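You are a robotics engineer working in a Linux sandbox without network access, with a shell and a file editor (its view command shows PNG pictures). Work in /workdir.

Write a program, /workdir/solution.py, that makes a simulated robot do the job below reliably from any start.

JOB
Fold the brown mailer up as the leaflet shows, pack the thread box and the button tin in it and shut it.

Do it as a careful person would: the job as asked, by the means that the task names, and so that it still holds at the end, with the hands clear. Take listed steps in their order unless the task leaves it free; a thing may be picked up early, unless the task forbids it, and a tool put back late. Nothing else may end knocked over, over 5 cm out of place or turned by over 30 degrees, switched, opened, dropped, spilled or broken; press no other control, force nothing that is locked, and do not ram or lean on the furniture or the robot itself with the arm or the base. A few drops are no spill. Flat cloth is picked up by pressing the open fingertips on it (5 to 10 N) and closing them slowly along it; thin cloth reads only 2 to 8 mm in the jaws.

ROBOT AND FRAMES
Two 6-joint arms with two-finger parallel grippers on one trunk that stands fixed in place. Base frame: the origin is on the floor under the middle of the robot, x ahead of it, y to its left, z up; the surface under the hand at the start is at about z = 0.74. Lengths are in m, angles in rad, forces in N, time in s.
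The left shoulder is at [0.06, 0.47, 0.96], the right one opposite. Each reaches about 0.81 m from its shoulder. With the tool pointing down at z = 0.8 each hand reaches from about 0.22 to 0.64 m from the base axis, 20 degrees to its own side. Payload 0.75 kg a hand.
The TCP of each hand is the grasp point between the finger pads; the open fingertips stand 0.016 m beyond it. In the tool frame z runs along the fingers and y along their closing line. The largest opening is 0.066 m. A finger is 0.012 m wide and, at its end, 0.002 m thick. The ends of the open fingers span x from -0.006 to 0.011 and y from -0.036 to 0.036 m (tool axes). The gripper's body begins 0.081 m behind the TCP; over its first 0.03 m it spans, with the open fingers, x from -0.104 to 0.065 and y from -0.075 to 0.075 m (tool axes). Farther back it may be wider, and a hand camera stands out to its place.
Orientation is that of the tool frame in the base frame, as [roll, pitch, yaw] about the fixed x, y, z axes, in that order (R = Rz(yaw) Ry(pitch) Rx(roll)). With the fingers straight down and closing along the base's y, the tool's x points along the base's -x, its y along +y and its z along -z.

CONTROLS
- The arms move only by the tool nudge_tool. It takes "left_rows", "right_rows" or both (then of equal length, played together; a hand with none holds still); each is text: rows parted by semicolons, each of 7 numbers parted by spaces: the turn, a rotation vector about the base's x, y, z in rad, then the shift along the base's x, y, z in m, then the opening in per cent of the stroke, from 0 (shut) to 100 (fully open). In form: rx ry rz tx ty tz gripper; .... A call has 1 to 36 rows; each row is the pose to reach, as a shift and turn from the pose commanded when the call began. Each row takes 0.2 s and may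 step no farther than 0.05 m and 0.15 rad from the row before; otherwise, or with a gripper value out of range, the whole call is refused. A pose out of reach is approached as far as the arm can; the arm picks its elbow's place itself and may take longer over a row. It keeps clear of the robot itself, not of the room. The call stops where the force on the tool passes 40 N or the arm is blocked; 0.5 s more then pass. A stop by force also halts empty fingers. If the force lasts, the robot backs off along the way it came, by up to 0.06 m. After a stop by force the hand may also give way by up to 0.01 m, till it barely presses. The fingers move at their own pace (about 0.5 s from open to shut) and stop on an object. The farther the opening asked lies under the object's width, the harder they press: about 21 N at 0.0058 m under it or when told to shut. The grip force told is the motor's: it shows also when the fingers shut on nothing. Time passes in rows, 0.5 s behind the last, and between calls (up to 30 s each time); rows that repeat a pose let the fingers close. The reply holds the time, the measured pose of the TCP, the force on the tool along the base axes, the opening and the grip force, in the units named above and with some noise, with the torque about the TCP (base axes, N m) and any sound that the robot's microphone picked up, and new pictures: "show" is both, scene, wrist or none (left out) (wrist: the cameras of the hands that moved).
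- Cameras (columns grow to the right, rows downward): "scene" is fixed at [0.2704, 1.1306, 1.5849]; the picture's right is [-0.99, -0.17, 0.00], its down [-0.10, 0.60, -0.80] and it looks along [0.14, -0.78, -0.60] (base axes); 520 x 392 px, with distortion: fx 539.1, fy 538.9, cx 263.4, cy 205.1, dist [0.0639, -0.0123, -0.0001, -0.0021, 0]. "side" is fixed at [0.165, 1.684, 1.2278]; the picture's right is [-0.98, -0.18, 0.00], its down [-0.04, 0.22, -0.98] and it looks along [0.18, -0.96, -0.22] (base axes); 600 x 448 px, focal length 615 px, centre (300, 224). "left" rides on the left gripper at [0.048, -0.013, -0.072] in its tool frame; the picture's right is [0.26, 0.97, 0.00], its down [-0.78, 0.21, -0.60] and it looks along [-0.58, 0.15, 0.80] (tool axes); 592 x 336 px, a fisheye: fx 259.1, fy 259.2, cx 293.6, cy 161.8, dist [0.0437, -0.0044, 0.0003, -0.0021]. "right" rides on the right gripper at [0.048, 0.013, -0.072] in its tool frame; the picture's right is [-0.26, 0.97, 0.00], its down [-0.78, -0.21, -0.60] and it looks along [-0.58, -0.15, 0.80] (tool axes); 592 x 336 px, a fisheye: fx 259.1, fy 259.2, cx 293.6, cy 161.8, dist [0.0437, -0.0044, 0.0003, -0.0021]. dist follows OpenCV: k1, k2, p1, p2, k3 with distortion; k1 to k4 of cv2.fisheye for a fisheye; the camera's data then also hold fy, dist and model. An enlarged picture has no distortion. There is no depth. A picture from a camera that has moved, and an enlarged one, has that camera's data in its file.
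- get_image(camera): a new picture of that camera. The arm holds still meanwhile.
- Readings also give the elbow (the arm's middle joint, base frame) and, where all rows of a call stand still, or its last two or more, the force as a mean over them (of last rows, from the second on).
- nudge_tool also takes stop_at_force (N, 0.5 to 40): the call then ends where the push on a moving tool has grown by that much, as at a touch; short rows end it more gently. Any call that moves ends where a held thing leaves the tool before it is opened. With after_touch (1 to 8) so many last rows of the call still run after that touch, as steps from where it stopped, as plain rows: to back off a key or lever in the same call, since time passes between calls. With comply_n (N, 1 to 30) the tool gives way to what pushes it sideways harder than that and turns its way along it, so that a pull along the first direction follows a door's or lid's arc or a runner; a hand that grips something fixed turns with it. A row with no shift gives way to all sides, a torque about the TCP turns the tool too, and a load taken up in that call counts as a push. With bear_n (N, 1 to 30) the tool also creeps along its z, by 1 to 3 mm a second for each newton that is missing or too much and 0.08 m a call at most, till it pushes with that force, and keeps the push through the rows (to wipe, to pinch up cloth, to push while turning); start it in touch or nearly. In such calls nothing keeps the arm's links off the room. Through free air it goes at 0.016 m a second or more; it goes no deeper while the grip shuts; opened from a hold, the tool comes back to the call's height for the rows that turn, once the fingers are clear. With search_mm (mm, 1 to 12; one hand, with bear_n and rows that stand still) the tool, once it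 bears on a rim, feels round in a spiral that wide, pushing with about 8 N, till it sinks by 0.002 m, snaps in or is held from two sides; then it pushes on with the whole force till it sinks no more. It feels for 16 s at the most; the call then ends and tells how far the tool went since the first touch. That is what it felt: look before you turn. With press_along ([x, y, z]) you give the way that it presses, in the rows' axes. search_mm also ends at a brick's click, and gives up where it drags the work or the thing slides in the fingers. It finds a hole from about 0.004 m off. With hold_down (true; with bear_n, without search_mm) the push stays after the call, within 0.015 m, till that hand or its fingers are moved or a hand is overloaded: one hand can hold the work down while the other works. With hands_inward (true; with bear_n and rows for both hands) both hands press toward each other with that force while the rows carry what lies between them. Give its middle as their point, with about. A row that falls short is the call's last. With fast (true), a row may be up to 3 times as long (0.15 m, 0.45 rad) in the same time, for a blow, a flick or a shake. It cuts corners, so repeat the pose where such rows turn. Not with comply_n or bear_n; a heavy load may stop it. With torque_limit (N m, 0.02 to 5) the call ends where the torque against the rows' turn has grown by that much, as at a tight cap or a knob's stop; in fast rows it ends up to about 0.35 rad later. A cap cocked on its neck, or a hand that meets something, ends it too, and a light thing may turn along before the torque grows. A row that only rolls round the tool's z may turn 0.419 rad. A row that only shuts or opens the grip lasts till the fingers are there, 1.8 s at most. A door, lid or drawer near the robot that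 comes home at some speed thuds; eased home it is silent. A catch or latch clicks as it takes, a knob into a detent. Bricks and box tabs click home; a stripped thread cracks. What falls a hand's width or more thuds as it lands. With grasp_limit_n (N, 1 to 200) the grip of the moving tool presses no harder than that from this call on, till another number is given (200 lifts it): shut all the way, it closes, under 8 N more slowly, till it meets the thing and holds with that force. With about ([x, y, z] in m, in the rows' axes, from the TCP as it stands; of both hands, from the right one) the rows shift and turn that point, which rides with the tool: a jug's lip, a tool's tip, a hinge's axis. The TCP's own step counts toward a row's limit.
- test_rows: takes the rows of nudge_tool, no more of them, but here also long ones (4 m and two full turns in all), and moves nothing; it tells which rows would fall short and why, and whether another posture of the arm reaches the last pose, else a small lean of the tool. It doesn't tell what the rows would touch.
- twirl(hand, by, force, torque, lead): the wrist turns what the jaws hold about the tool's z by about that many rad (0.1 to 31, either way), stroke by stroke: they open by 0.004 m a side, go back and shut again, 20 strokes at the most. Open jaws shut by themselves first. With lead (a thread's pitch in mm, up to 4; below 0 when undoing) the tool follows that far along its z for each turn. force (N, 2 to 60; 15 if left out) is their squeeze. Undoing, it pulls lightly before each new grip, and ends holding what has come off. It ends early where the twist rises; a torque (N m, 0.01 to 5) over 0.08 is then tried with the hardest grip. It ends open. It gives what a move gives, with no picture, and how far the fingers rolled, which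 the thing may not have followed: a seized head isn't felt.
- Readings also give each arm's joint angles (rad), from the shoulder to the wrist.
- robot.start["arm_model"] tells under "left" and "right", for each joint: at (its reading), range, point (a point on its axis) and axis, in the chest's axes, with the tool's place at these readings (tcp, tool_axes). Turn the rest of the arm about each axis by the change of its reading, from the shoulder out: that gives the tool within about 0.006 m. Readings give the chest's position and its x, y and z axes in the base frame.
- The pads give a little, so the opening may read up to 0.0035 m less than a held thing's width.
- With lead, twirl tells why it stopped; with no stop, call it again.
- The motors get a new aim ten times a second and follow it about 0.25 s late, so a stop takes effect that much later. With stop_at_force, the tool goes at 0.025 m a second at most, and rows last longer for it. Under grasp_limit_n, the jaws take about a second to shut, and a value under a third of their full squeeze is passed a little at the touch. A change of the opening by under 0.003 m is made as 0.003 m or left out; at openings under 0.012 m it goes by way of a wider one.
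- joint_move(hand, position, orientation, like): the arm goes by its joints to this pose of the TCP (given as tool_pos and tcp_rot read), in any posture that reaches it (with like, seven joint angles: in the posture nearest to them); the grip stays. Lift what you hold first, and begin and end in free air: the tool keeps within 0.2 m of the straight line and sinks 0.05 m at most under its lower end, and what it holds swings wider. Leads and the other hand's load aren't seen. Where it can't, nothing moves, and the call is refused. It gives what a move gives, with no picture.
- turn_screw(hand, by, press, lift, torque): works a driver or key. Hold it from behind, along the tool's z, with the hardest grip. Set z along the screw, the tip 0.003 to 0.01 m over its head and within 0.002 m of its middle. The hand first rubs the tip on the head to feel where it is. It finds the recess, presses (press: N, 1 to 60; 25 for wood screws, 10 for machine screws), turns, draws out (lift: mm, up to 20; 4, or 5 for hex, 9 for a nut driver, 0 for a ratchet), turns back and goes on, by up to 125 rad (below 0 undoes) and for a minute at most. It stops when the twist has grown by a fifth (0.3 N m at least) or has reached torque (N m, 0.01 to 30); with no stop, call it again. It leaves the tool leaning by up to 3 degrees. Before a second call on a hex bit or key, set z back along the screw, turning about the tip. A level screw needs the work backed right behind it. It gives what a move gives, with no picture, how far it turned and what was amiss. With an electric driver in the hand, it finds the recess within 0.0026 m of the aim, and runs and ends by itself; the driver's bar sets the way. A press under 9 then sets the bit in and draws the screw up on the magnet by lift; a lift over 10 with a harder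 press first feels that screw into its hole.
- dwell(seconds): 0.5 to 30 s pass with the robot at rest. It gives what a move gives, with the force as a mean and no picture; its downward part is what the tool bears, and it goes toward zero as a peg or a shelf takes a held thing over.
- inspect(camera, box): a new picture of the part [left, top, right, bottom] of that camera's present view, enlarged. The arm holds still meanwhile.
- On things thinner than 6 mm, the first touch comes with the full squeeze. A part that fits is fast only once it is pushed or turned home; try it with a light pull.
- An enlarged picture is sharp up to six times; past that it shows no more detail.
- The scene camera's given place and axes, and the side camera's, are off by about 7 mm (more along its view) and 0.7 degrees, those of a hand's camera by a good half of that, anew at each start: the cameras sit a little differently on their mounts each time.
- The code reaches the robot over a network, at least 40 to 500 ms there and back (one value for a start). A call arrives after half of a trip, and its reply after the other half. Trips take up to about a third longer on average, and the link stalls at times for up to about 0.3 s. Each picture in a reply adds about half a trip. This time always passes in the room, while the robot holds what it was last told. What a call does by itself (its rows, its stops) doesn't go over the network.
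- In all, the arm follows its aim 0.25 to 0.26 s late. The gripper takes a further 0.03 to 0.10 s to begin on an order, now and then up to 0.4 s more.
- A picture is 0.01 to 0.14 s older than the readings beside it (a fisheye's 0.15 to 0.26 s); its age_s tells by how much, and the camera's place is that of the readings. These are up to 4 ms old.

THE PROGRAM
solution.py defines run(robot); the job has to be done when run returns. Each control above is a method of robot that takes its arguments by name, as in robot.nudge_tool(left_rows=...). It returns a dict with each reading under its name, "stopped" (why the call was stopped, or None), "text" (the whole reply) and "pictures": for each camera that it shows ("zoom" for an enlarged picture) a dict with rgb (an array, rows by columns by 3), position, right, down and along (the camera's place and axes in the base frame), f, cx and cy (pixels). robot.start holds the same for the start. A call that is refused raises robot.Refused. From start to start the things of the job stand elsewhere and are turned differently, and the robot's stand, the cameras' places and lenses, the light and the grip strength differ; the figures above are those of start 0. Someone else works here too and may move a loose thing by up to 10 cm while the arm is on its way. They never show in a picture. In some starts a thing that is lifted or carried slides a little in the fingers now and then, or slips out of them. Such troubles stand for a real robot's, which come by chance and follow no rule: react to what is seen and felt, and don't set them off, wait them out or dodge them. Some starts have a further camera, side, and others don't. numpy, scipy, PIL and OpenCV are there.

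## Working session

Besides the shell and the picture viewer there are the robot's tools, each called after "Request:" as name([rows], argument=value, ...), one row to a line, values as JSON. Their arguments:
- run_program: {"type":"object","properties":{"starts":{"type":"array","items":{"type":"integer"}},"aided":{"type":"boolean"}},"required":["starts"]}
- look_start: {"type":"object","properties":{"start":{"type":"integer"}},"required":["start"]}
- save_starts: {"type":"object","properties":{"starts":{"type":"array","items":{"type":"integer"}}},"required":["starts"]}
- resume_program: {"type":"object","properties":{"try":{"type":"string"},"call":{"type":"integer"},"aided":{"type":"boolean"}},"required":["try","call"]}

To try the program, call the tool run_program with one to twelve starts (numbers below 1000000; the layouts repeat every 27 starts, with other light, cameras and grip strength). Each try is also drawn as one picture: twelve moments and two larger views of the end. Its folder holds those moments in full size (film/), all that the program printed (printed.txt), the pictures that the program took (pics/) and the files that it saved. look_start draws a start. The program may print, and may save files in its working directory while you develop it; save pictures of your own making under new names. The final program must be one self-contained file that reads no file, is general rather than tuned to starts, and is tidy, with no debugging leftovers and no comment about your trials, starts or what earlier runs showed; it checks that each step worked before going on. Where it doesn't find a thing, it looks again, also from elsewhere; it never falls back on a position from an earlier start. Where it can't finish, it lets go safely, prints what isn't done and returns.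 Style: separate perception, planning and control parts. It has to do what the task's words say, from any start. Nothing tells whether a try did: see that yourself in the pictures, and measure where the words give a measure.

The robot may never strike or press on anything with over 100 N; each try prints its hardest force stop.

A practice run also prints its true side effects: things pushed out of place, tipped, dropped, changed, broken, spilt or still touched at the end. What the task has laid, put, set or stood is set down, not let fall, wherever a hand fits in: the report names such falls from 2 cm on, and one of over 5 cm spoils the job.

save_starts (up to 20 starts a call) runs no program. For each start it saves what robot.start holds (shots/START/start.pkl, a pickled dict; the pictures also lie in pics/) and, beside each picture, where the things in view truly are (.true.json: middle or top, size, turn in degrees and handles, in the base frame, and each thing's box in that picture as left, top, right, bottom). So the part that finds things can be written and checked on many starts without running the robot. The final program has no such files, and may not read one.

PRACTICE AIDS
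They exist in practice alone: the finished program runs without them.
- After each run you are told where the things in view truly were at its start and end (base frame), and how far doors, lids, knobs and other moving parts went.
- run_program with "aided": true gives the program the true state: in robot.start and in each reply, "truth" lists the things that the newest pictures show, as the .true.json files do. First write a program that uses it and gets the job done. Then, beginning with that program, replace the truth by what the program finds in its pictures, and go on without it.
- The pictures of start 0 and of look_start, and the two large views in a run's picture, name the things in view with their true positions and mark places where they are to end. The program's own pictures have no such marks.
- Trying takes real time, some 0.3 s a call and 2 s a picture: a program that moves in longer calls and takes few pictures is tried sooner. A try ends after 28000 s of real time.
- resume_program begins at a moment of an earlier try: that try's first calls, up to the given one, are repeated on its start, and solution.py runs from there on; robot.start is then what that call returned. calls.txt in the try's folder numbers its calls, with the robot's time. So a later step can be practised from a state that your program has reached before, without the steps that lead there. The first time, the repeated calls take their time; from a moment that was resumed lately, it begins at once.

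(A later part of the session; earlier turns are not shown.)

View /workdir/v/a.png

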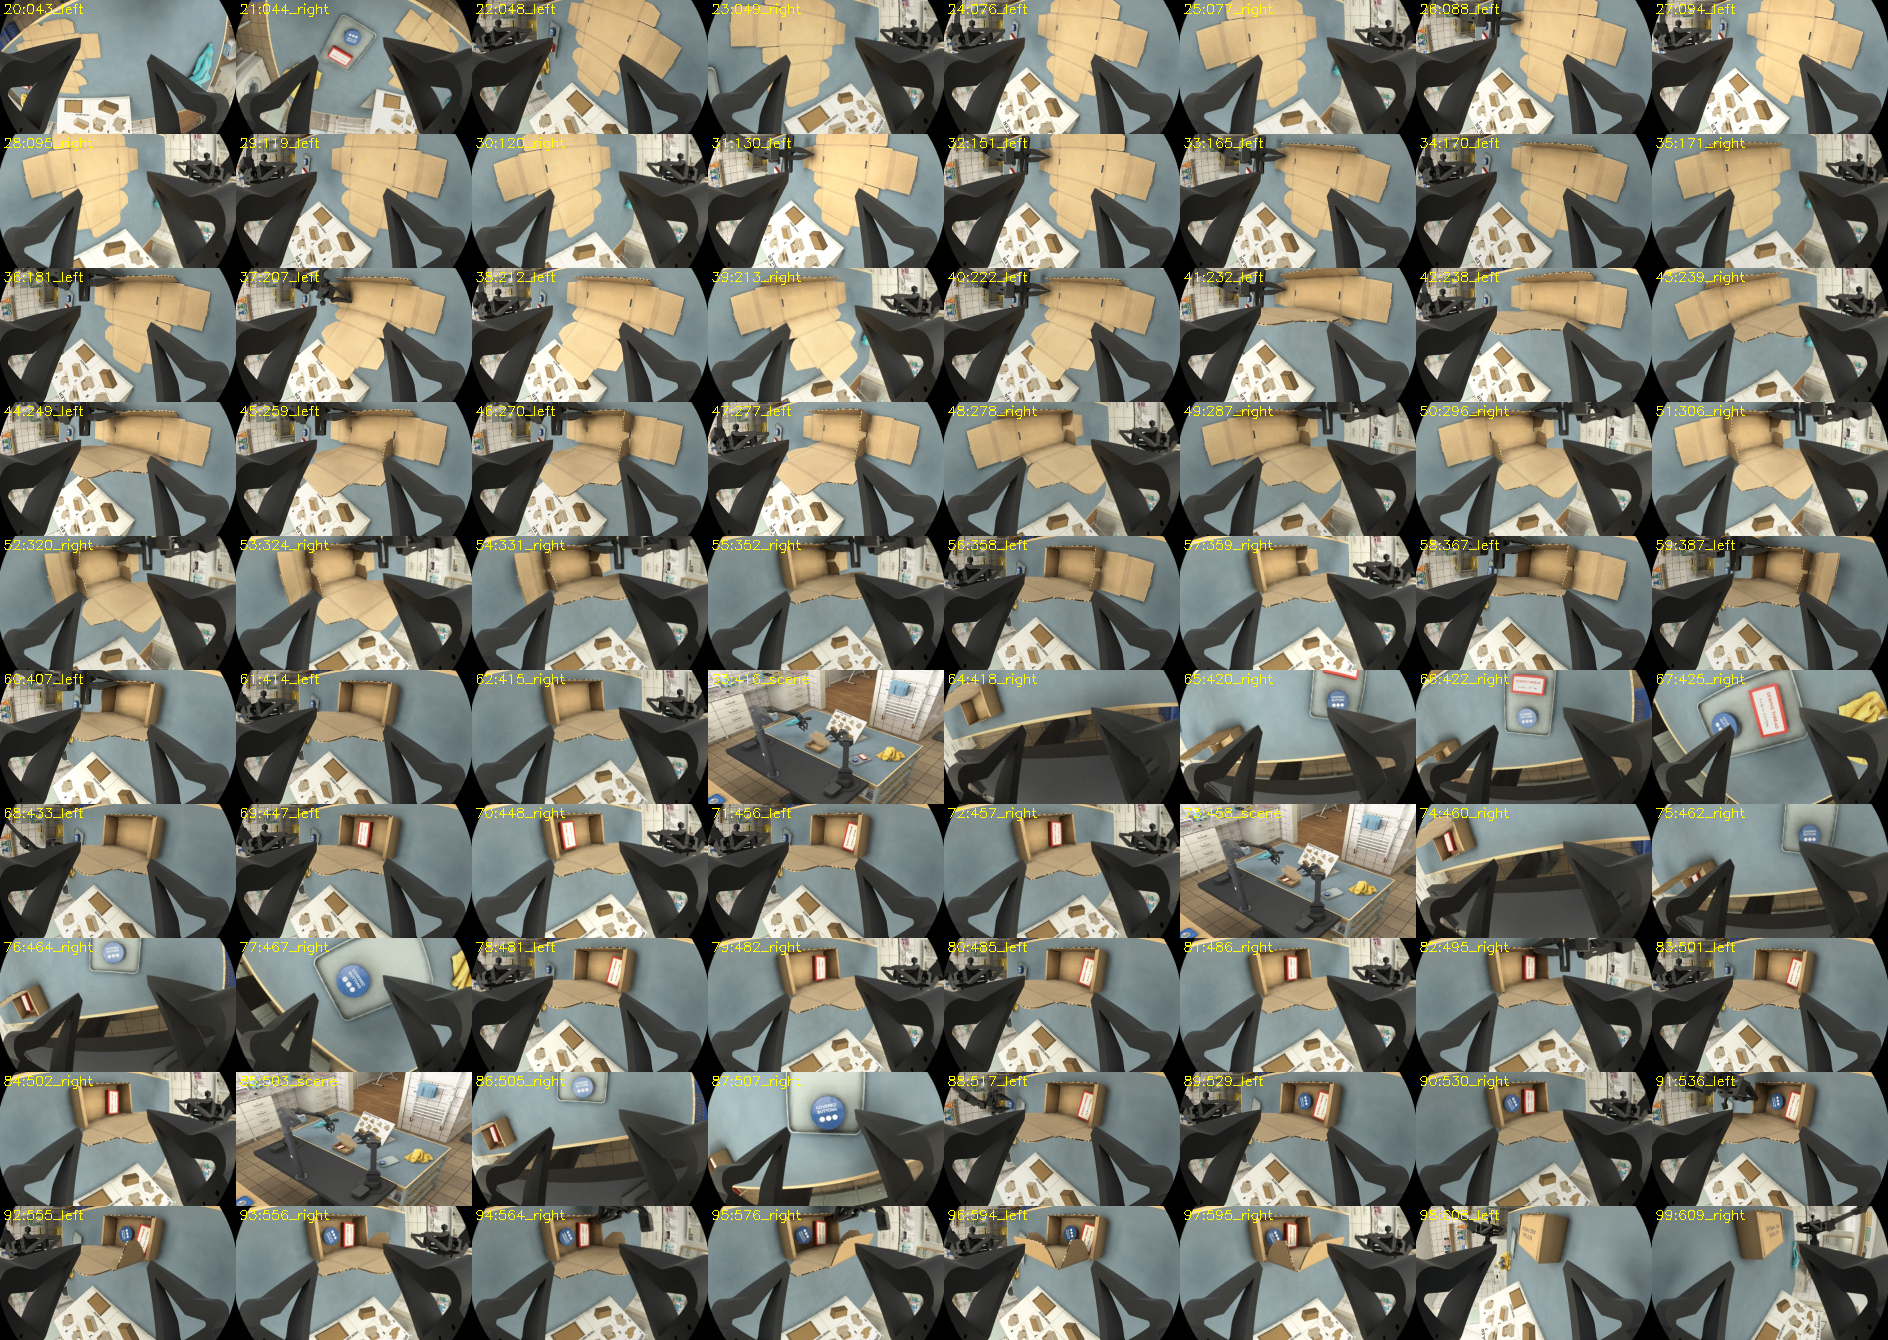

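Request:
run_program(starts=[838,840,842,844,846,848,850,852,854,856,860,862])

```text
start 838: the program ran to its end; ended at 1009 s after 484 calls; force stops 0; side effects: none; picture: runs/090_start838/film.png
truly, at the start (base frame, m): brown mailer middle [0.313, 0.189, 0.741], turned -86.0 degrees; thread box middle [0.367, -0.094, 0.753], turned -76.0 degrees; brown mailer inside top [0.317, 0.19, 0.743], turned -86.0 degrees; button tin middle [0.286, -0.119, 0.752], turned -62.0 degrees; brown mailer back wall middle [0.394, 0.196, 0.741], turned to -0.0 degrees (shut 90.0, open 0.0); brown mailer left back ear middle [0.384, 0.303, 0.741], turned to 0.0 degrees (shut 90.0, open 0.0); brown mailer left outer wall middle [0.304, 0.307, 0.741], turned to -0.0 degrees (shut 90.0, open 0.0); brown mailer left wall top middle [0.301, 0.34, 0.741], turned to -0.0 degrees (shut 90.0, open 0.0); brown mailer lid middle [0.473, 0.202, 0.741], turned to -0.0 degrees (shut 90.0, open 0.0); brown mailer front wall middle [0.233, 0.183, 0.741], turned to 0.0 degrees (shut 90.0, open 0.0); brown mailer left lid wing middle [0.466, 0.3, 0.741], turned to 0.0 degrees (shut 90.0, open 0.0); brown mailer left front ear middle [0.225, 0.29, 0.741], turned to -0.0 degrees (shut 90.0, open 0.0); brown mailer right back ear middle [0.401, 0.088, 0.741], turned to 0.0 degrees (shut 90.0, open 0.0); brown mailer left inner wall middle [0.299, 0.372, 0.741], turned to -0.0 degrees (shut 90.0, open 0.0); brown mailer right outer wall middle [0.322, 0.072, 0.741], turned to -0.0 degrees (shut 90.0, open 0.0); goods tray middle [0.329, -0.106, 0.746], turned -72.0 degrees
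truly, at the end (base frame, m): brown mailer middle [0.347, 0.083, 0.741], turned -86.0 degrees; thread box middle [0.35, 0.129, 0.752], turned 173.0 degrees; brown mailer inside top [0.351, 0.083, 0.743], turned -86.0 degrees; button tin middle [0.348, 0.06, 0.751], turned -150.0 degrees; brown mailer left wall top middle [0.341, 0.168, 0.8], turned to 92.6 degrees (shut 90.0, open 0.0); brown mailer left outer wall middle [0.341, 0.171, 0.771], turned to 89.5 degrees (shut 90.0, open 0.0); brown mailer left lid wing middle [0.343, 0.16, 0.777], turned to 89.0 degrees (shut 90.0, open 0.0); brown mailer left inner wall middle [0.342, 0.164, 0.772], turned to 86.7 degrees (shut 90.0, open 0.0); brown mailer left back ear middle [0.37, 0.17, 0.769], turned to 89.5 degrees (shut 90.0, open 0.0); brown mailer left front ear middle [0.312, 0.166, 0.77], turned to 89.4 degrees (shut 90.0, open 0.0); brown mailer lid middle [0.347, 0.083, 0.798], turned to 91.4 degrees (shut 90.0, open 0.0); brown mailer back wall middle [0.397, 0.086, 0.771], turned to 91.3 degrees (shut 90.0, open 0.0); brown mailer front wall middle [0.295, 0.08, 0.771], turned to 89.1 degrees (shut 90.0, open 0.0); brown mailer tuck flap middle [0.298, 0.08, 0.77], turned to 88.2 degrees (shut 90.0, open 0.0); goods tray middle [0.328, -0.106, 0.746], turned -72.0 degrees; yellow t-shirt middle [0.633, -0.351, 0.772], its own corners (two of the hem, then the upper outer ends) [[0.554, -0.355, 0.741], [0.626, -0.347, 0.741], [0.682, -0.449, 0.741], [0.578, -0.274, 0.741]], the middle of its top edge [0.717, -0.373, 0.745], 21% lying open
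truly, parts that move: brown mailer back wall turns from 90 (shut) to 0 (open) degrees: -0 at the start, -0 to 152.1 on the way, 91.3 at the end; brown mailer left back ear turns from 90 (shut) to 0 (open) degrees: 0 at the start, -42.9 to 158.6 on the way, 89.5 at the end; brown mailer left outer wall turns from 90 (shut) to 0 (open) degrees: -0 at the start, -0 to 90.5 on the way, 89.5 at the end; brown mailer left wall top turns from 90 (shut) to 0 (open) degrees: -0 at the start, -0 to 98.5 on the way, 92.6 at the end; brown mailer lid turns from 90 (shut) to 0 (open) degrees: -0 at the start, -3.1 to 91.4 on the way, 91.4 at the end; brown mailer front wall turns from 90 (shut) to 0 (open) degrees: 0 at the start, 0 to 145.7 on the way, 89.1 at the end; brown mailer left lid wing turns from 90 (shut) to 0 (open) degrees: 0 at the start, -0.2 to 149 on the way, 89 at the end; brown mailer left front ear turns from 90 (shut) to 0 (open) degrees: -0 at the start, -20.8 to 166.9 on the way, 89.4 at the end
The mailer is folded, packed and shut.

start 840: the program ran to its end; ended at 960 s after 471 calls; force stops 0; side effects: none; picture: runs/090_start840/film.png
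truly, at the start (base frame, m): brown mailer middle [0.373, 0.159, 0.741], turned -85.0 degrees; thread box middle [0.475, -0.242, 0.753], turned 131.0 degrees; brown mailer inside top [0.377, 0.16, 0.743], turned -85.0 degrees; button tin middle [0.535, -0.183, 0.752], turned 145.0 degrees; brown mailer front wall middle [0.292, 0.152, 0.741], turned to 0.0 degrees (shut 90.0, open 0.0); brown mailer right front ear middle [0.304, 0.045, 0.741], turned to -0.0 degrees (shut 90.0, open 0.0); brown mailer right outer wall middle [0.384, 0.042, 0.741], turned to -0.0 degrees (shut 90.0, open 0.0); brown mailer right wall top middle [0.387, 0.009, 0.741], turned to -0.0 degrees (shut 90.0, open 0.0); brown mailer back wall middle [0.454, 0.167, 0.741], turned to -0.0 degrees (shut 90.0, open 0.0); brown mailer right back ear middle [0.462, 0.06, 0.741], turned to 0.0 degrees (shut 90.0, open 0.0); brown mailer left front ear middle [0.284, 0.259, 0.741], turned to -0.0 degrees (shut 90.0, open 0.0); brown mailer right inner wall middle [0.39, -0.023, 0.741], turned to -0.0 degrees (shut 90.0, open 0.0); brown mailer left outer wall middle [0.362, 0.277, 0.741], turned to -0.0 degrees (shut 90.0, open 0.0); brown mailer left back ear middle [0.442, 0.274, 0.741], turned to 0.0 degrees (shut 90.0, open 0.0); brown mailer left wall top middle [0.359, 0.31, 0.741], turned to -0.0 degrees (shut 90.0, open 0.0); brown mailer lid middle [0.533, 0.174, 0.741], turned to -0.0 degrees (shut 90.0, open 0.0)
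truly, at the end (base frame, m): brown mailer middle [0.34, 0.085, 0.741], turned -87.0 degrees; thread box middle [0.344, 0.133, 0.752], turned 174.0 degrees; brown mailer inside top [0.344, 0.085, 0.743], turned -87.0 degrees; button tin middle [0.343, 0.062, 0.751], turned 153.0 degrees; brown mailer left wall top middle [0.336, 0.17, 0.8], turned to 93.8 degrees (shut 90.0, open 0.0); brown mailer left outer wall middle [0.335, 0.174, 0.771], turned to 89.5 degrees (shut 90.0, open 0.0); brown mailer left lid wing middle [0.337, 0.162, 0.777], turned to 89.0 degrees (shut 90.0, open 0.0); brown mailer left back ear middle [0.364, 0.172, 0.769], turned to 89.5 degrees (shut 90.0, open 0.0); brown mailer left inner wall middle [0.336, 0.166, 0.771], turned to 85.5 degrees (shut 90.0, open 0.0); brown mailer left front ear middle [0.306, 0.169, 0.77], turned to 89.4 degrees (shut 90.0, open 0.0); brown mailer lid middle [0.34, 0.085, 0.798], turned to 91.4 degrees (shut 90.0, open 0.0); brown mailer back wall middle [0.391, 0.088, 0.771], turned to 91.3 degrees (shut 90.0, open 0.0); goods tray middle [0.503, -0.214, 0.746], turned 135.0 degrees; brown mailer tuck flap middle [0.291, 0.083, 0.77], turned to 88.2 degrees (shut 90.0, open 0.0); brown mailer front wall middle [0.288, 0.082, 0.771], turned to 89.1 degrees (shut 90.0, open 0.0); brown mailer right wall top middle [0.345, 0.0, 0.8], turned to 93.8 degrees (shut 90.0, open 0.0)
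truly, parts that move: brown mailer front wall turns from 90 (shut) to 0 (open) degrees: 0 at the start, 0 to 144.8 on the way, 89.1 at the end; brown mailer right front ear turns from 90 (shut) to 0 (open) degrees: -0 at the start, -18.4 to 149.6 on the way, 89.4 at the end; brown mailer right outer wall turns from 90 (shut) to 0 (open) degrees: -0 at the start, -0 to 90.4 on the way, 89.5 at the end; brown mailer right wall top turns from 90 (shut) to 0 (open) degrees: -0 at the start, -0 to 99.1 on the way, 93.8 at the end; brown mailer back wall turns from 90 (shut) to 0 (open) degrees: -0 at the start, -0 to 149.7 on the way, 91.3 at the end; brown mailer right back ear turns from 90 (shut) to 0 (open) degrees: 0 at the start, -33.4 to 155.3 on the way, 89.5 at the end; brown mailer left front ear turns from 90 (shut) to 0 (open) degrees: -0 at the start, -18.4 to 160.6 on the way, 89.4 at the end; brown mailer right inner wall turns from 90 (shut) to 0 (open) degrees: -0 at the start, -0 to 110.7 on the way, 85.5 at the end
The mailer is folded, packed and shut.

start 842: the program ran to its end; ended at 981 s after 484 calls; force stops 0; side effects: none; picture: runs/090_start842/film.png
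truly, at the start (base frame, m): brown mailer middle [0.3, 0.077, 0.741], turned -78.0 degrees; thread box middle [0.407, -0.258, 0.753], turned -83.0 degrees; brown mailer inside top [0.304, 0.078, 0.743], turned -78.0 degrees; button tin middle [0.323, -0.274, 0.752], turned -69.0 degrees; goods tray middle [0.367, -0.265, 0.746], turned -79.0 degrees; yellow t-shirt middle [0.633, -0.451, 0.772], its own corners (two of the hem, then the upper outer ends) [[0.554, -0.455, 0.741], [0.626, -0.447, 0.741], [0.682, -0.549, 0.741], [0.578, -0.374, 0.741]], the middle of its top edge [0.717, -0.473, 0.745], 21% lying open; brown mailer front wall middle [0.221, 0.06, 0.741], turned to 0.0 degrees (shut 90.0, open 0.0); brown mailer left outer wall middle [0.274, 0.193, 0.741], turned to -0.0 degrees (shut 90.0, open 0.0); brown mailer back wall middle [0.379, 0.095, 0.741], turned to -0.0 degrees (shut 90.0, open 0.0); brown mailer left front ear middle [0.199, 0.165, 0.741], turned to -0.0 degrees (shut 90.0, open 0.0); brown mailer left wall top middle [0.267, 0.225, 0.741], turned to -0.0 degrees (shut 90.0, open 0.0); brown mailer left back ear middle [0.354, 0.199, 0.741], turned to 0.0 degrees (shut 90.0, open 0.0); brown mailer right outer wall middle [0.325, -0.038, 0.741], turned to -0.0 degrees (shut 90.0, open 0.0); brown mailer right front ear middle [0.245, -0.045, 0.741], turned to -0.0 degrees (shut 90.0, open 0.0); brown mailer left inner wall middle [0.26, 0.256, 0.741], turned to -0.0 degrees (shut 90.0, open 0.0); brown mailer right back ear middle [0.401, -0.01, 0.741], turned to 0.0 degrees (shut 90.0, open 0.0)
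truly, at the end (base frame, m): brown mailer middle [0.348, 0.083, 0.741], turned -88.0 degrees; thread box middle [0.351, 0.131, 0.752], turned 176.0 degrees; brown mailer inside top [0.352, 0.083, 0.743], turned -88.0 degrees; button tin middle [0.356, 0.062, 0.751], turned -158.0 degrees; brown mailer left wall top middle [0.345, 0.168, 0.801], turned to 90.4 degrees (shut 90.0, open 0.0); goods tray middle [0.367, -0.265, 0.746], turned -79.0 degrees; brown mailer left outer wall middle [0.345, 0.171, 0.771], turned to 89.5 degrees (shut 90.0, open 0.0); brown mailer left lid wing middle [0.347, 0.16, 0.777], turned to 89.8 degrees (shut 90.0, open 0.0); brown mailer left inner wall middle [0.345, 0.164, 0.772], turned to 88.9 degrees (shut 90.0, open 0.0); brown mailer left back ear middle [0.374, 0.169, 0.769], turned to 89.5 degrees (shut 90.0, open 0.0); brown mailer left front ear middle [0.316, 0.167, 0.77], turned to 89.4 degrees (shut 90.0, open 0.0); brown mailer lid middle [0.348, 0.083, 0.798], turned to 91.4 degrees (shut 90.0, open 0.0); brown mailer back wall middle [0.399, 0.084, 0.771], turned to 91.3 degrees (shut 90.0, open 0.0); brown mailer front wall middle [0.296, 0.081, 0.771], turned to 89.1 degrees (shut 90.0, open 0.0); brown mailer tuck flap middle [0.299, 0.081, 0.77], turned to 88.2 degrees (shut 90.0, open 0.0); brown mailer right wall top middle [0.351, -0.002, 0.8], turned to 93.7 degrees (shut 90.0, open 0.0)
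truly, parts that move: brown mailer front wall turns from 90 (shut) to 0 (open) degrees: 0 at the start, 0 to 147.2 on the way, 89.1 at the end; brown mailer left outer wall turns from 90 (shut) to 0 (open) degrees: -0 at the start, -0 to 90.5 on the way, 89.5 at the end; brown mailer back wall turns from 90 (shut) to 0 (open) degrees: -0 at the start, -0 to 154 on the way, 91.3 at the end; brown mailer left front ear turns from 90 (shut) to 0 (open) degrees: -0 at the start, -24.8 to 165.2 on the way, 89.4 at the end; brown mailer left wall top turns from 90 (shut) to 0 (open) degrees: -0 at the start, -0 to 98.9 on the way, 90.4 at the end; brown mailer left back ear turns from 90 (shut) to 0 (open) degrees: 0 at the start, -49.8 to 158 on the way, 89.5 at the end; brown mailer right outer wall turns from 90 (shut) to 0 (open) degrees: -0 at the start, -0 to 90.5 on the way, 89.5 at the end; brown mailer right front ear turns from 90 (shut) to 0 (open) degrees: -0 at the start, -24.8 to 145.4 on the way, 89.4 at the end
The mailer is folded, packed and shut.

start 844: the program ran to its end; ended at 1075 s after 474 calls; force stops 0; side effects: none; picture: runs/090_start844/film.png
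truly, at the start (base frame, m): brown mailer middle [0.328, 0.25, 0.741], turned -79.0 degrees; thread box middle [0.426, -0.107, 0.753], turned 51.0 degrees; brown mailer inside top [0.332, 0.251, 0.743], turned -79.0 degrees; button tin middle [0.496, -0.156, 0.752], turned 65.0 degrees; brown mailer right inner wall middle [0.363, 0.071, 0.741], turned to -0.0 degrees (shut 90.0, open 0.0); goods tray middle [0.459, -0.13, 0.746], turned 55.0 degrees; brown mailer right wall top middle [0.357, 0.102, 0.741], turned to -0.0 degrees (shut 90.0, open 0.0); brown mailer right outer wall middle [0.351, 0.134, 0.741], turned to -0.0 degrees (shut 90.0, open 0.0); brown mailer right front ear middle [0.271, 0.13, 0.741], turned to -0.0 degrees (shut 90.0, open 0.0); brown mailer back wall middle [0.408, 0.266, 0.741], turned to -0.0 degrees (shut 90.0, open 0.0); brown mailer left outer wall middle [0.306, 0.366, 0.741], turned to -0.0 degrees (shut 90.0, open 0.0); brown mailer left back ear middle [0.386, 0.371, 0.741], turned to 0.0 degrees (shut 90.0, open 0.0); brown mailer front wall middle [0.249, 0.235, 0.741], turned to 0.0 degrees (shut 90.0, open 0.0); brown mailer right back ear middle [0.427, 0.16, 0.741], turned to 0.0 degrees (shut 90.0, open 0.0); brown mailer left wall top middle [0.3, 0.398, 0.741], turned to -0.0 degrees (shut 90.0, open 0.0); brown mailer left front ear middle [0.23, 0.341, 0.741], turned to -0.0 degrees (shut 90.0, open 0.0)
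truly, at the end (base frame, m): brown mailer middle [0.344, 0.085, 0.741], turned -89.0 degrees; thread box middle [0.35, 0.132, 0.752], turned 173.0 degrees; brown mailer inside top [0.348, 0.085, 0.743], turned -89.0 degrees; button tin middle [0.346, 0.063, 0.751], turned 68.0 degrees; brown mailer left wall top middle [0.342, 0.17, 0.8], turned to 93.7 degrees (shut 90.0, open 0.0); brown mailer left outer wall middle [0.342, 0.173, 0.771], turned to 89.5 degrees (shut 90.0, open 0.0); brown mailer left lid wing middle [0.344, 0.162, 0.777], turned to 89.0 degrees (shut 90.0, open 0.0); brown mailer left inner wall middle [0.342, 0.166, 0.771], turned to 85.6 degrees (shut 90.0, open 0.0); brown mailer left back ear middle [0.371, 0.17, 0.769], turned to 89.5 degrees (shut 90.0, open 0.0); brown mailer left front ear middle [0.313, 0.169, 0.77], turned to 89.4 degrees (shut 90.0, open 0.0); brown mailer lid middle [0.344, 0.085, 0.798], turned to 91.3 degrees (shut 90.0, open 0.0); brown mailer back wall middle [0.395, 0.086, 0.771], turned to 91.3 degrees (shut 90.0, open 0.0); brown mailer front wall middle [0.292, 0.083, 0.771], turned to 89.1 degrees (shut 90.0, open 0.0); brown mailer tuck flap middle [0.295, 0.084, 0.77], turned to 88.2 degrees (shut 90.0, open 0.0); goods tray middle [0.455, -0.133, 0.746], turned 58.0 degrees; yellow t-shirt middle [0.633, -0.351, 0.772], its own corners (two of the hem, then the upper outer ends) [[0.554, -0.355, 0.741], [0.626, -0.347, 0.741], [0.682, -0.449, 0.741], [0.578, -0.274, 0.741]], the middle of its top edge [0.717, -0.373, 0.745], 21% lying open
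truly, parts that move: brown mailer right inner wall turns from 90 (shut) to 0 (open) degrees: -0 at the start, -0 to 111.1 on the way, 86.6 at the end; brown mailer right wall top turns from 90 (shut) to 0 (open) degrees: -0 at the start, -0 to 98 on the way, 92.7 at the end; brown mailer right outer wall turns from 90 (shut) to 0 (open) degrees: -0 at the start, -0 to 90.4 on the way, 89.5 at the end; brown mailer right front ear turns from 90 (shut) to 0 (open) degrees: -0 at the start, -24.4 to 145.8 on the way, 89.4 at the end; brown mailer back wall turns from 90 (shut) to 0 (open) degrees: -0 at the start, -0 to 152.3 on the way, 91.3 at the end; brown mailer left outer wall turns from 90 (shut) to 0 (open) degrees: -0 at the start, -0 to 90.5 on the way, 89.5 at the end; brown mailer left back ear turns from 90 (shut) to 0 (open) degrees: 0 at the start, -43.7 to 154 on the way, 89.5 at the end; brown mailer front wall turns from 90 (shut) to 0 (open) degrees: 0 at the start, 0 to 147 on the way, 89.1 at the end
The mailer is folded, packed and shut.

start 846: the program ran to its end; ended at 912 s after 478 calls; force stops 0; side effects: none; picture: runs/090_start846/film.png
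truly, at the start (base frame, m): brown mailer middle [0.309, 0.092, 0.741], turned -107.0 degrees; thread box middle [0.452, -0.267, 0.753], turned -15.0 degrees; brown mailer inside top [0.312, 0.091, 0.743], turned -107.0 degrees; button tin middle [0.436, -0.351, 0.752], turned -1.0 degrees; goods tray middle [0.445, -0.306, 0.746], turned -11.0 degrees; brown mailer back wall middle [0.386, 0.068, 0.741], turned to -0.0 degrees (shut 90.0, open 0.0); brown mailer right back ear middle [0.353, -0.034, 0.741], turned to 0.0 degrees (shut 90.0, open 0.0); brown mailer front wall middle [0.231, 0.116, 0.741], turned to 0.0 degrees (shut 90.0, open 0.0); brown mailer right outer wall middle [0.274, -0.02, 0.741], turned to -0.0 degrees (shut 90.0, open 0.0); brown mailer left back ear middle [0.416, 0.172, 0.741], turned to 0.0 degrees (shut 90.0, open 0.0); brown mailer lid middle [0.462, 0.045, 0.741], turned to -0.0 degrees (shut 90.0, open 0.0); brown mailer left outer wall middle [0.343, 0.205, 0.741], turned to -0.0 degrees (shut 90.0, open 0.0); brown mailer right wall top middle [0.264, -0.052, 0.741], turned to -0.0 degrees (shut 90.0, open 0.0); brown mailer right front ear middle [0.201, 0.013, 0.741], turned to -0.0 degrees (shut 90.0, open 0.0); brown mailer right lid wing middle [0.433, -0.049, 0.741], turned to 0.0 degrees (shut 90.0, open 0.0); brown mailer left wall top middle [0.353, 0.237, 0.741], turned to -0.0 degrees (shut 90.0, open 0.0)
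truly, at the end (base frame, m): brown mailer middle [0.349, 0.086, 0.741], turned -90.0 degrees; thread box middle [0.355, 0.132, 0.752], turned 169.0 degrees; brown mailer inside top [0.353, 0.086, 0.743], turned -90.0 degrees; button tin middle [0.358, 0.066, 0.751], turned -56.0 degrees; brown mailer left wall top middle [0.349, 0.171, 0.8], turned to 93.4 degrees (shut 90.0, open 0.0); brown mailer left outer wall middle [0.349, 0.174, 0.771], turned to 89.5 degrees (shut 90.0, open 0.0); goods tray middle [0.445, -0.306, 0.746], turned -11.0 degrees; brown mailer left lid wing middle [0.35, 0.163, 0.777], turned to 89.0 degrees (shut 90.0, open 0.0); brown mailer left front ear middle [0.32, 0.171, 0.77], turned to 89.4 degrees (shut 90.0, open 0.0); brown mailer left inner wall middle [0.349, 0.167, 0.771], turned to 85.9 degrees (shut 90.0, open 0.0); brown mailer left back ear middle [0.377, 0.171, 0.769], turned to 89.5 degrees (shut 90.0, open 0.0); brown mailer lid middle [0.349, 0.086, 0.798], turned to 91.4 degrees (shut 90.0, open 0.0); brown mailer front wall middle [0.297, 0.086, 0.771], turned to 89.1 degrees (shut 90.0, open 0.0); brown mailer tuck flap middle [0.3, 0.086, 0.77], turned to 88.2 degrees (shut 90.0, open 0.0); brown mailer back wall middle [0.4, 0.086, 0.771], turned to 91.3 degrees (shut 90.0, open 0.0); brown mailer right wall top middle [0.349, 0.0, 0.8], turned to 93.5 degrees (shut 90.0, open 0.0)
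truly, parts that move: brown mailer back wall turns from 90 (shut) to 0 (open) degrees: -0 at the start, -0 to 150.7 on the way, 91.3 at the end; brown mailer right back ear turns from 90 (shut) to 0 (open) degrees: 0 at the start, -37.4 to 153 on the way, 89.5 at the end; brown mailer front wall turns from 90 (shut) to 0 (open) degrees: 0 at the start, 0 to 147.7 on the way, 89.1 at the end; brown mailer right outer wall turns from 90 (shut) to 0 (open) degrees: -0 at the start, -0.1 to 90.4 on the way, 89.5 at the end; brown mailer left back ear turns from 90 (shut) to 0 (open) degrees: 0 at the start, -37.4 to 159.8 on the way, 89.5 at the end; brown mailer lid turns from 90 (shut) to 0 (open) degrees: -0 at the start, -4.6 to 91.4 on the way, 91.4 at the end; brown mailer left outer wall turns from 90 (shut) to 0 (open) degrees: -0 at the start, -0 to 90.5 on the way, 89.5 at the end; brown mailer right wall top turns from 90 (shut) to 0 (open) degrees: -0 at the start, -0 to 98.2 on the way, 93.5 at the end
The mailer is folded, packed and shut.

start 848: the program ran to its end; ended at 960 s after 514 calls; force stops 0; side effects: none; picture: runs/090_start848/film.png
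truly, at the start (base frame, m): brown mailer middle [0.342, 0.087, 0.741], turned -76.0 degrees; thread box middle [0.528, -0.209, 0.753], turned -62.0 degrees; brown mailer inside top [0.346, 0.088, 0.743], turned -76.0 degrees; button tin middle [0.455, -0.254, 0.752], turned -48.0 degrees; brown mailer back wall middle [0.421, 0.107, 0.741], turned to -0.0 degrees (shut 90.0, open 0.0); brown mailer left back ear middle [0.393, 0.211, 0.741], turned to 0.0 degrees (shut 90.0, open 0.0); brown mailer left outer wall middle [0.313, 0.201, 0.741], turned to -0.0 degrees (shut 90.0, open 0.0); brown mailer lid middle [0.498, 0.127, 0.741], turned to -0.0 degrees (shut 90.0, open 0.0); brown mailer left lid wing middle [0.473, 0.222, 0.741], turned to 0.0 degrees (shut 90.0, open 0.0); brown mailer left wall top middle [0.305, 0.233, 0.741], turned to -0.0 degrees (shut 90.0, open 0.0); brown mailer right back ear middle [0.446, 0.002, 0.741], turned to 0.0 degrees (shut 90.0, open 0.0); brown mailer front wall middle [0.264, 0.067, 0.741], turned to 0.0 degrees (shut 90.0, open 0.0); brown mailer left inner wall middle [0.297, 0.264, 0.741], turned to -0.0 degrees (shut 90.0, open 0.0); brown mailer left front ear middle [0.238, 0.171, 0.741], turned to -0.0 degrees (shut 90.0, open 0.0); brown mailer right lid wing middle [0.522, 0.031, 0.741], turned to 0.0 degrees (shut 90.0, open 0.0); brown mailer right outer wall middle [0.371, -0.027, 0.741], turned to -0.0 degrees (shut 90.0, open 0.0)
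truly, at the end (base frame, m): brown mailer middle [0.348, 0.096, 0.741], turned -89.0 degrees; thread box middle [0.354, 0.144, 0.752], turned -7.0 degrees; brown mailer inside top [0.352, 0.096, 0.743], turned -89.0 degrees; button tin middle [0.355, 0.074, 0.751], turned -44.0 degrees; brown mailer left wall top middle [0.347, 0.181, 0.801], turned to 89.2 degrees (shut 90.0, open 0.0); brown mailer left outer wall middle [0.347, 0.184, 0.771], turned to 89.5 degrees (shut 90.0, open 0.0); brown mailer left lid wing middle [0.348, 0.173, 0.777], turned to 89.0 degrees (shut 90.0, open 0.0); brown mailer left inner wall middle [0.347, 0.177, 0.772], turned to 90.1 degrees (shut 90.0, open 0.0); brown mailer left front ear middle [0.318, 0.18, 0.77], turned to 89.4 degrees (shut 90.0, open 0.0); brown mailer left back ear middle [0.375, 0.181, 0.769], turned to 89.5 degrees (shut 90.0, open 0.0); brown mailer lid middle [0.349, 0.096, 0.798], turned to 91.4 degrees (shut 90.0, open 0.0); goods tray middle [0.493, -0.23, 0.746], turned -58.0 degrees; brown mailer front wall middle [0.296, 0.095, 0.771], turned to 89.2 degrees (shut 90.0, open 0.0); brown mailer tuck flap middle [0.299, 0.095, 0.77], turned to 88.2 degrees (shut 90.0, open 0.0); brown mailer back wall middle [0.399, 0.096, 0.771], turned to 91.3 degrees (shut 90.0, open 0.0); brown mailer right wall top middle [0.35, 0.01, 0.801], turned to 81.8 degrees (shut 90.0, open 0.0)
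truly, parts that move: brown mailer back wall turns from 90 (shut) to 0 (open) degrees: -0 at the start, -0 to 149.2 on the way, 91.3 at the end; brown mailer left back ear turns from 90 (shut) to 0 (open) degrees: 0 at the start, -31 to 157.1 on the way, 89.5 at the end; brown mailer left outer wall turns from 90 (shut) to 0 (open) degrees: -0 at the start, -0 to 90.5 on the way, 89.5 at the end; brown mailer lid turns from 90 (shut) to 0 (open) degrees: -0 at the start, -3.3 to 91.4 on the way, 91.4 at the end; brown mailer left lid wing turns from 90 (shut) to 0 (open) degrees: 0 at the start, -0.1 to 151.1 on the way, 89 at the end; brown mailer left wall top turns from 90 (shut) to 0 (open) degrees: -0 at the start, -0 to 98.2 on the way, 89.2 at the end; brown mailer right back ear turns from 90 (shut) to 0 (open) degrees: 0 at the start, -31 to 156 on the way, 89.5 at the end; brown mailer front wall turns from 90 (shut) to 0 (open) degrees: 0 at the start, 0 to 145.2 on the way, 89.2 at the end
The mailer is folded, packed and shut.

start 850: the program ran to its end; ended at 1138 s after 510 calls; force stops 0; side effects: none; picture: runs/090_start850/film.png
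truly, at the start (base frame, m): brown mailer middle [0.349, 0.144, 0.741], turned -69.0 degrees; thread box middle [0.458, -0.201, 0.753], turned -135.0 degrees; brown mailer inside top [0.353, 0.146, 0.743], turned -69.0 degrees; button tin middle [0.393, -0.146, 0.752], turned -121.0 degrees; brown mailer front wall middle [0.274, 0.115, 0.741], turned to 0.0 degrees (shut 90.0, open 0.0); brown mailer left outer wall middle [0.307, 0.254, 0.741], turned to -0.0 degrees (shut 90.0, open 0.0); brown mailer left front ear middle [0.236, 0.216, 0.741], turned to -0.0 degrees (shut 90.0, open 0.0); brown mailer back wall middle [0.425, 0.173, 0.741], turned to -0.0 degrees (shut 90.0, open 0.0); brown mailer left wall top middle [0.295, 0.285, 0.741], turned to -0.0 degrees (shut 90.0, open 0.0); brown mailer left back ear middle [0.385, 0.273, 0.741], turned to 0.0 degrees (shut 90.0, open 0.0); brown mailer right front ear middle [0.314, 0.015, 0.741], turned to -0.0 degrees (shut 90.0, open 0.0); brown mailer right outer wall middle [0.392, 0.034, 0.741], turned to -0.0 degrees (shut 90.0, open 0.0); brown mailer left inner wall middle [0.284, 0.315, 0.741], turned to -0.0 degrees (shut 90.0, open 0.0); brown mailer right back ear middle [0.462, 0.073, 0.741], turned to 0.0 degrees (shut 90.0, open 0.0); brown mailer right wall top middle [0.404, 0.003, 0.741], turned to -0.0 degrees (shut 90.0, open 0.0); brown mailer right inner wall middle [0.415, -0.026, 0.741], turned to -0.0 degrees (shut 90.0, open 0.0)
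truly, at the end (base frame, m): brown mailer middle [0.349, 0.088, 0.741], turned -91.0 degrees; thread box middle [0.356, 0.137, 0.752], turned -7.0 degrees; brown mailer inside top [0.353, 0.088, 0.743], turned -91.0 degrees; button tin middle [0.35, 0.067, 0.751], turned -120.0 degrees; brown mailer left wall top middle [0.351, 0.173, 0.8], turned to 93.5 degrees (shut 90.0, open 0.0); brown mailer left outer wall middle [0.351, 0.176, 0.771], turned to 89.5 degrees (shut 90.0, open 0.0); brown mailer left lid wing middle [0.352, 0.165, 0.777], turned to 89.0 degrees (shut 90.0, open 0.0); brown mailer left inner wall middle [0.35, 0.169, 0.771], turned to 85.8 degrees (shut 90.0, open 0.0); brown mailer left front ear middle [0.321, 0.174, 0.77], turned to 89.4 degrees (shut 90.0, open 0.0); brown mailer left back ear middle [0.379, 0.172, 0.769], turned to 89.5 degrees (shut 90.0, open 0.0); goods tray middle [0.427, -0.175, 0.746], turned -131.0 degrees; brown mailer lid middle [0.349, 0.088, 0.798], turned to 91.4 degrees (shut 90.0, open 0.0); brown mailer front wall middle [0.297, 0.089, 0.771], turned to 89.2 degrees (shut 90.0, open 0.0); brown mailer tuck flap middle [0.3, 0.089, 0.77], turned to 88.1 degrees (shut 90.0, open 0.0); brown mailer back wall middle [0.4, 0.087, 0.771], turned to 91.2 degrees (shut 90.0, open 0.0); brown mailer right wall top middle [0.347, 0.003, 0.801], turned to 87.8 degrees (shut 90.0, open 0.0)
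truly, parts that move: brown mailer front wall turns from 90 (shut) to 0 (open) degrees: 0 at the start, 0 to 144.6 on the way, 89.2 at the end; brown mailer left outer wall turns from 90 (shut) to 0 (open) degrees: -0 at the start, -0 to 90.6 on the way, 89.5 at the end; brown mailer left front ear turns from 90 (shut) to 0 (open) degrees: -0 at the start, -18 to 164.8 on the way, 89.4 at the end; brown mailer back wall turns from 90 (shut) to 0 (open) degrees: -0 at the start, -0 to 151.6 on the way, 91.2 at the end; brown mailer left wall top turns from 90 (shut) to 0 (open) degrees: -0 at the start, -0 to 97.6 on the way, 93.5 at the end; brown mailer left back ear turns from 90 (shut) to 0 (open) degrees: 0 at the start, -41.3 to 163.7 on the way, 89.5 at the end; brown mailer right front ear turns from 90 (shut) to 0 (open) degrees: -0 at the start, -18 to 148.7 on the way, 89.4 at the end; brown mailer right outer wall turns from 90 (shut) to 0 (open) degrees: -0 at the start, -0 to 90.4 on the way, 89.5 at the end
The mailer is folded, packed and shut.

start 852: the program ran to its end; ended at 1158 s after 511 calls; force stops 0; side effects: none; picture: runs/090_start852/film.png
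truly, at the start (base frame, m): brown mailer middle [0.375, 0.049, 0.741], turned -102.0 degrees; thread box middle [0.416, -0.223, 0.753], turned 67.0 degrees; brown mailer inside top [0.379, 0.048, 0.743], turned -102.0 degrees; button tin middle [0.497, -0.251, 0.752], turned 81.0 degrees; brown mailer front wall middle [0.296, 0.065, 0.741], turned to 0.0 degrees (shut 90.0, open 0.0); brown mailer right front ear middle [0.275, -0.04, 0.741], turned to -0.0 degrees (shut 90.0, open 0.0); brown mailer right inner wall middle [0.337, -0.13, 0.741], turned to -0.0 degrees (shut 90.0, open 0.0); brown mailer right wall top middle [0.344, -0.099, 0.741], turned to -0.0 degrees (shut 90.0, open 0.0); brown mailer left front ear middle [0.319, 0.17, 0.741], turned to -0.0 degrees (shut 90.0, open 0.0); brown mailer right outer wall middle [0.351, -0.067, 0.741], turned to -0.0 degrees (shut 90.0, open 0.0); brown mailer left outer wall middle [0.399, 0.164, 0.741], turned to -0.0 degrees (shut 90.0, open 0.0); goods tray middle [0.454, -0.236, 0.746], turned 71.0 degrees; brown mailer back wall middle [0.454, 0.032, 0.741], turned to -0.0 degrees (shut 90.0, open 0.0); brown mailer right back ear middle [0.431, -0.072, 0.741], turned to 0.0 degrees (shut 90.0, open 0.0); brown mailer left wall top middle [0.405, 0.197, 0.741], turned to -0.0 degrees (shut 90.0, open 0.0); brown mailer left back ear middle [0.475, 0.138, 0.741], turned to 0.0 degrees (shut 90.0, open 0.0)
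truly, at the end (base frame, m): brown mailer middle [0.353, 0.095, 0.741], turned -89.0 degrees; thread box middle [0.358, 0.141, 0.752], turned -7.0 degrees; brown mailer inside top [0.357, 0.095, 0.743], turned -89.0 degrees; button tin middle [0.358, 0.07, 0.751], turned 76.0 degrees; brown mailer left wall top middle [0.351, 0.18, 0.8], turned to 94.1 degrees (shut 90.0, open 0.0); brown mailer left outer wall middle [0.351, 0.183, 0.771], turned to 89.6 degrees (shut 90.0, open 0.0); brown mailer left lid wing middle [0.352, 0.172, 0.777], turned to 89.0 degrees (shut 90.0, open 0.0); brown mailer left inner wall middle [0.351, 0.176, 0.771], turned to 85.2 degrees (shut 90.0, open 0.0); brown mailer left back ear middle [0.38, 0.18, 0.769], turned to 89.5 degrees (shut 90.0, open 0.0); brown mailer left front ear middle [0.322, 0.179, 0.77], turned to 89.4 degrees (shut 90.0, open 0.0); goods tray middle [0.456, -0.237, 0.746], turned 70.0 degrees; brown mailer lid middle [0.353, 0.095, 0.798], turned to 91.4 degrees (shut 90.0, open 0.0); brown mailer back wall middle [0.404, 0.096, 0.771], turned to 91.3 degrees (shut 90.0, open 0.0); brown mailer front wall middle [0.301, 0.094, 0.771], turned to 89.1 degrees (shut 90.0, open 0.0); brown mailer tuck flap middle [0.304, 0.094, 0.77], turned to 88.2 degrees (shut 90.0, open 0.0); brown mailer right wall top middle [0.354, 0.009, 0.801], turned to 87.6 degrees (shut 90.0, open 0.0)
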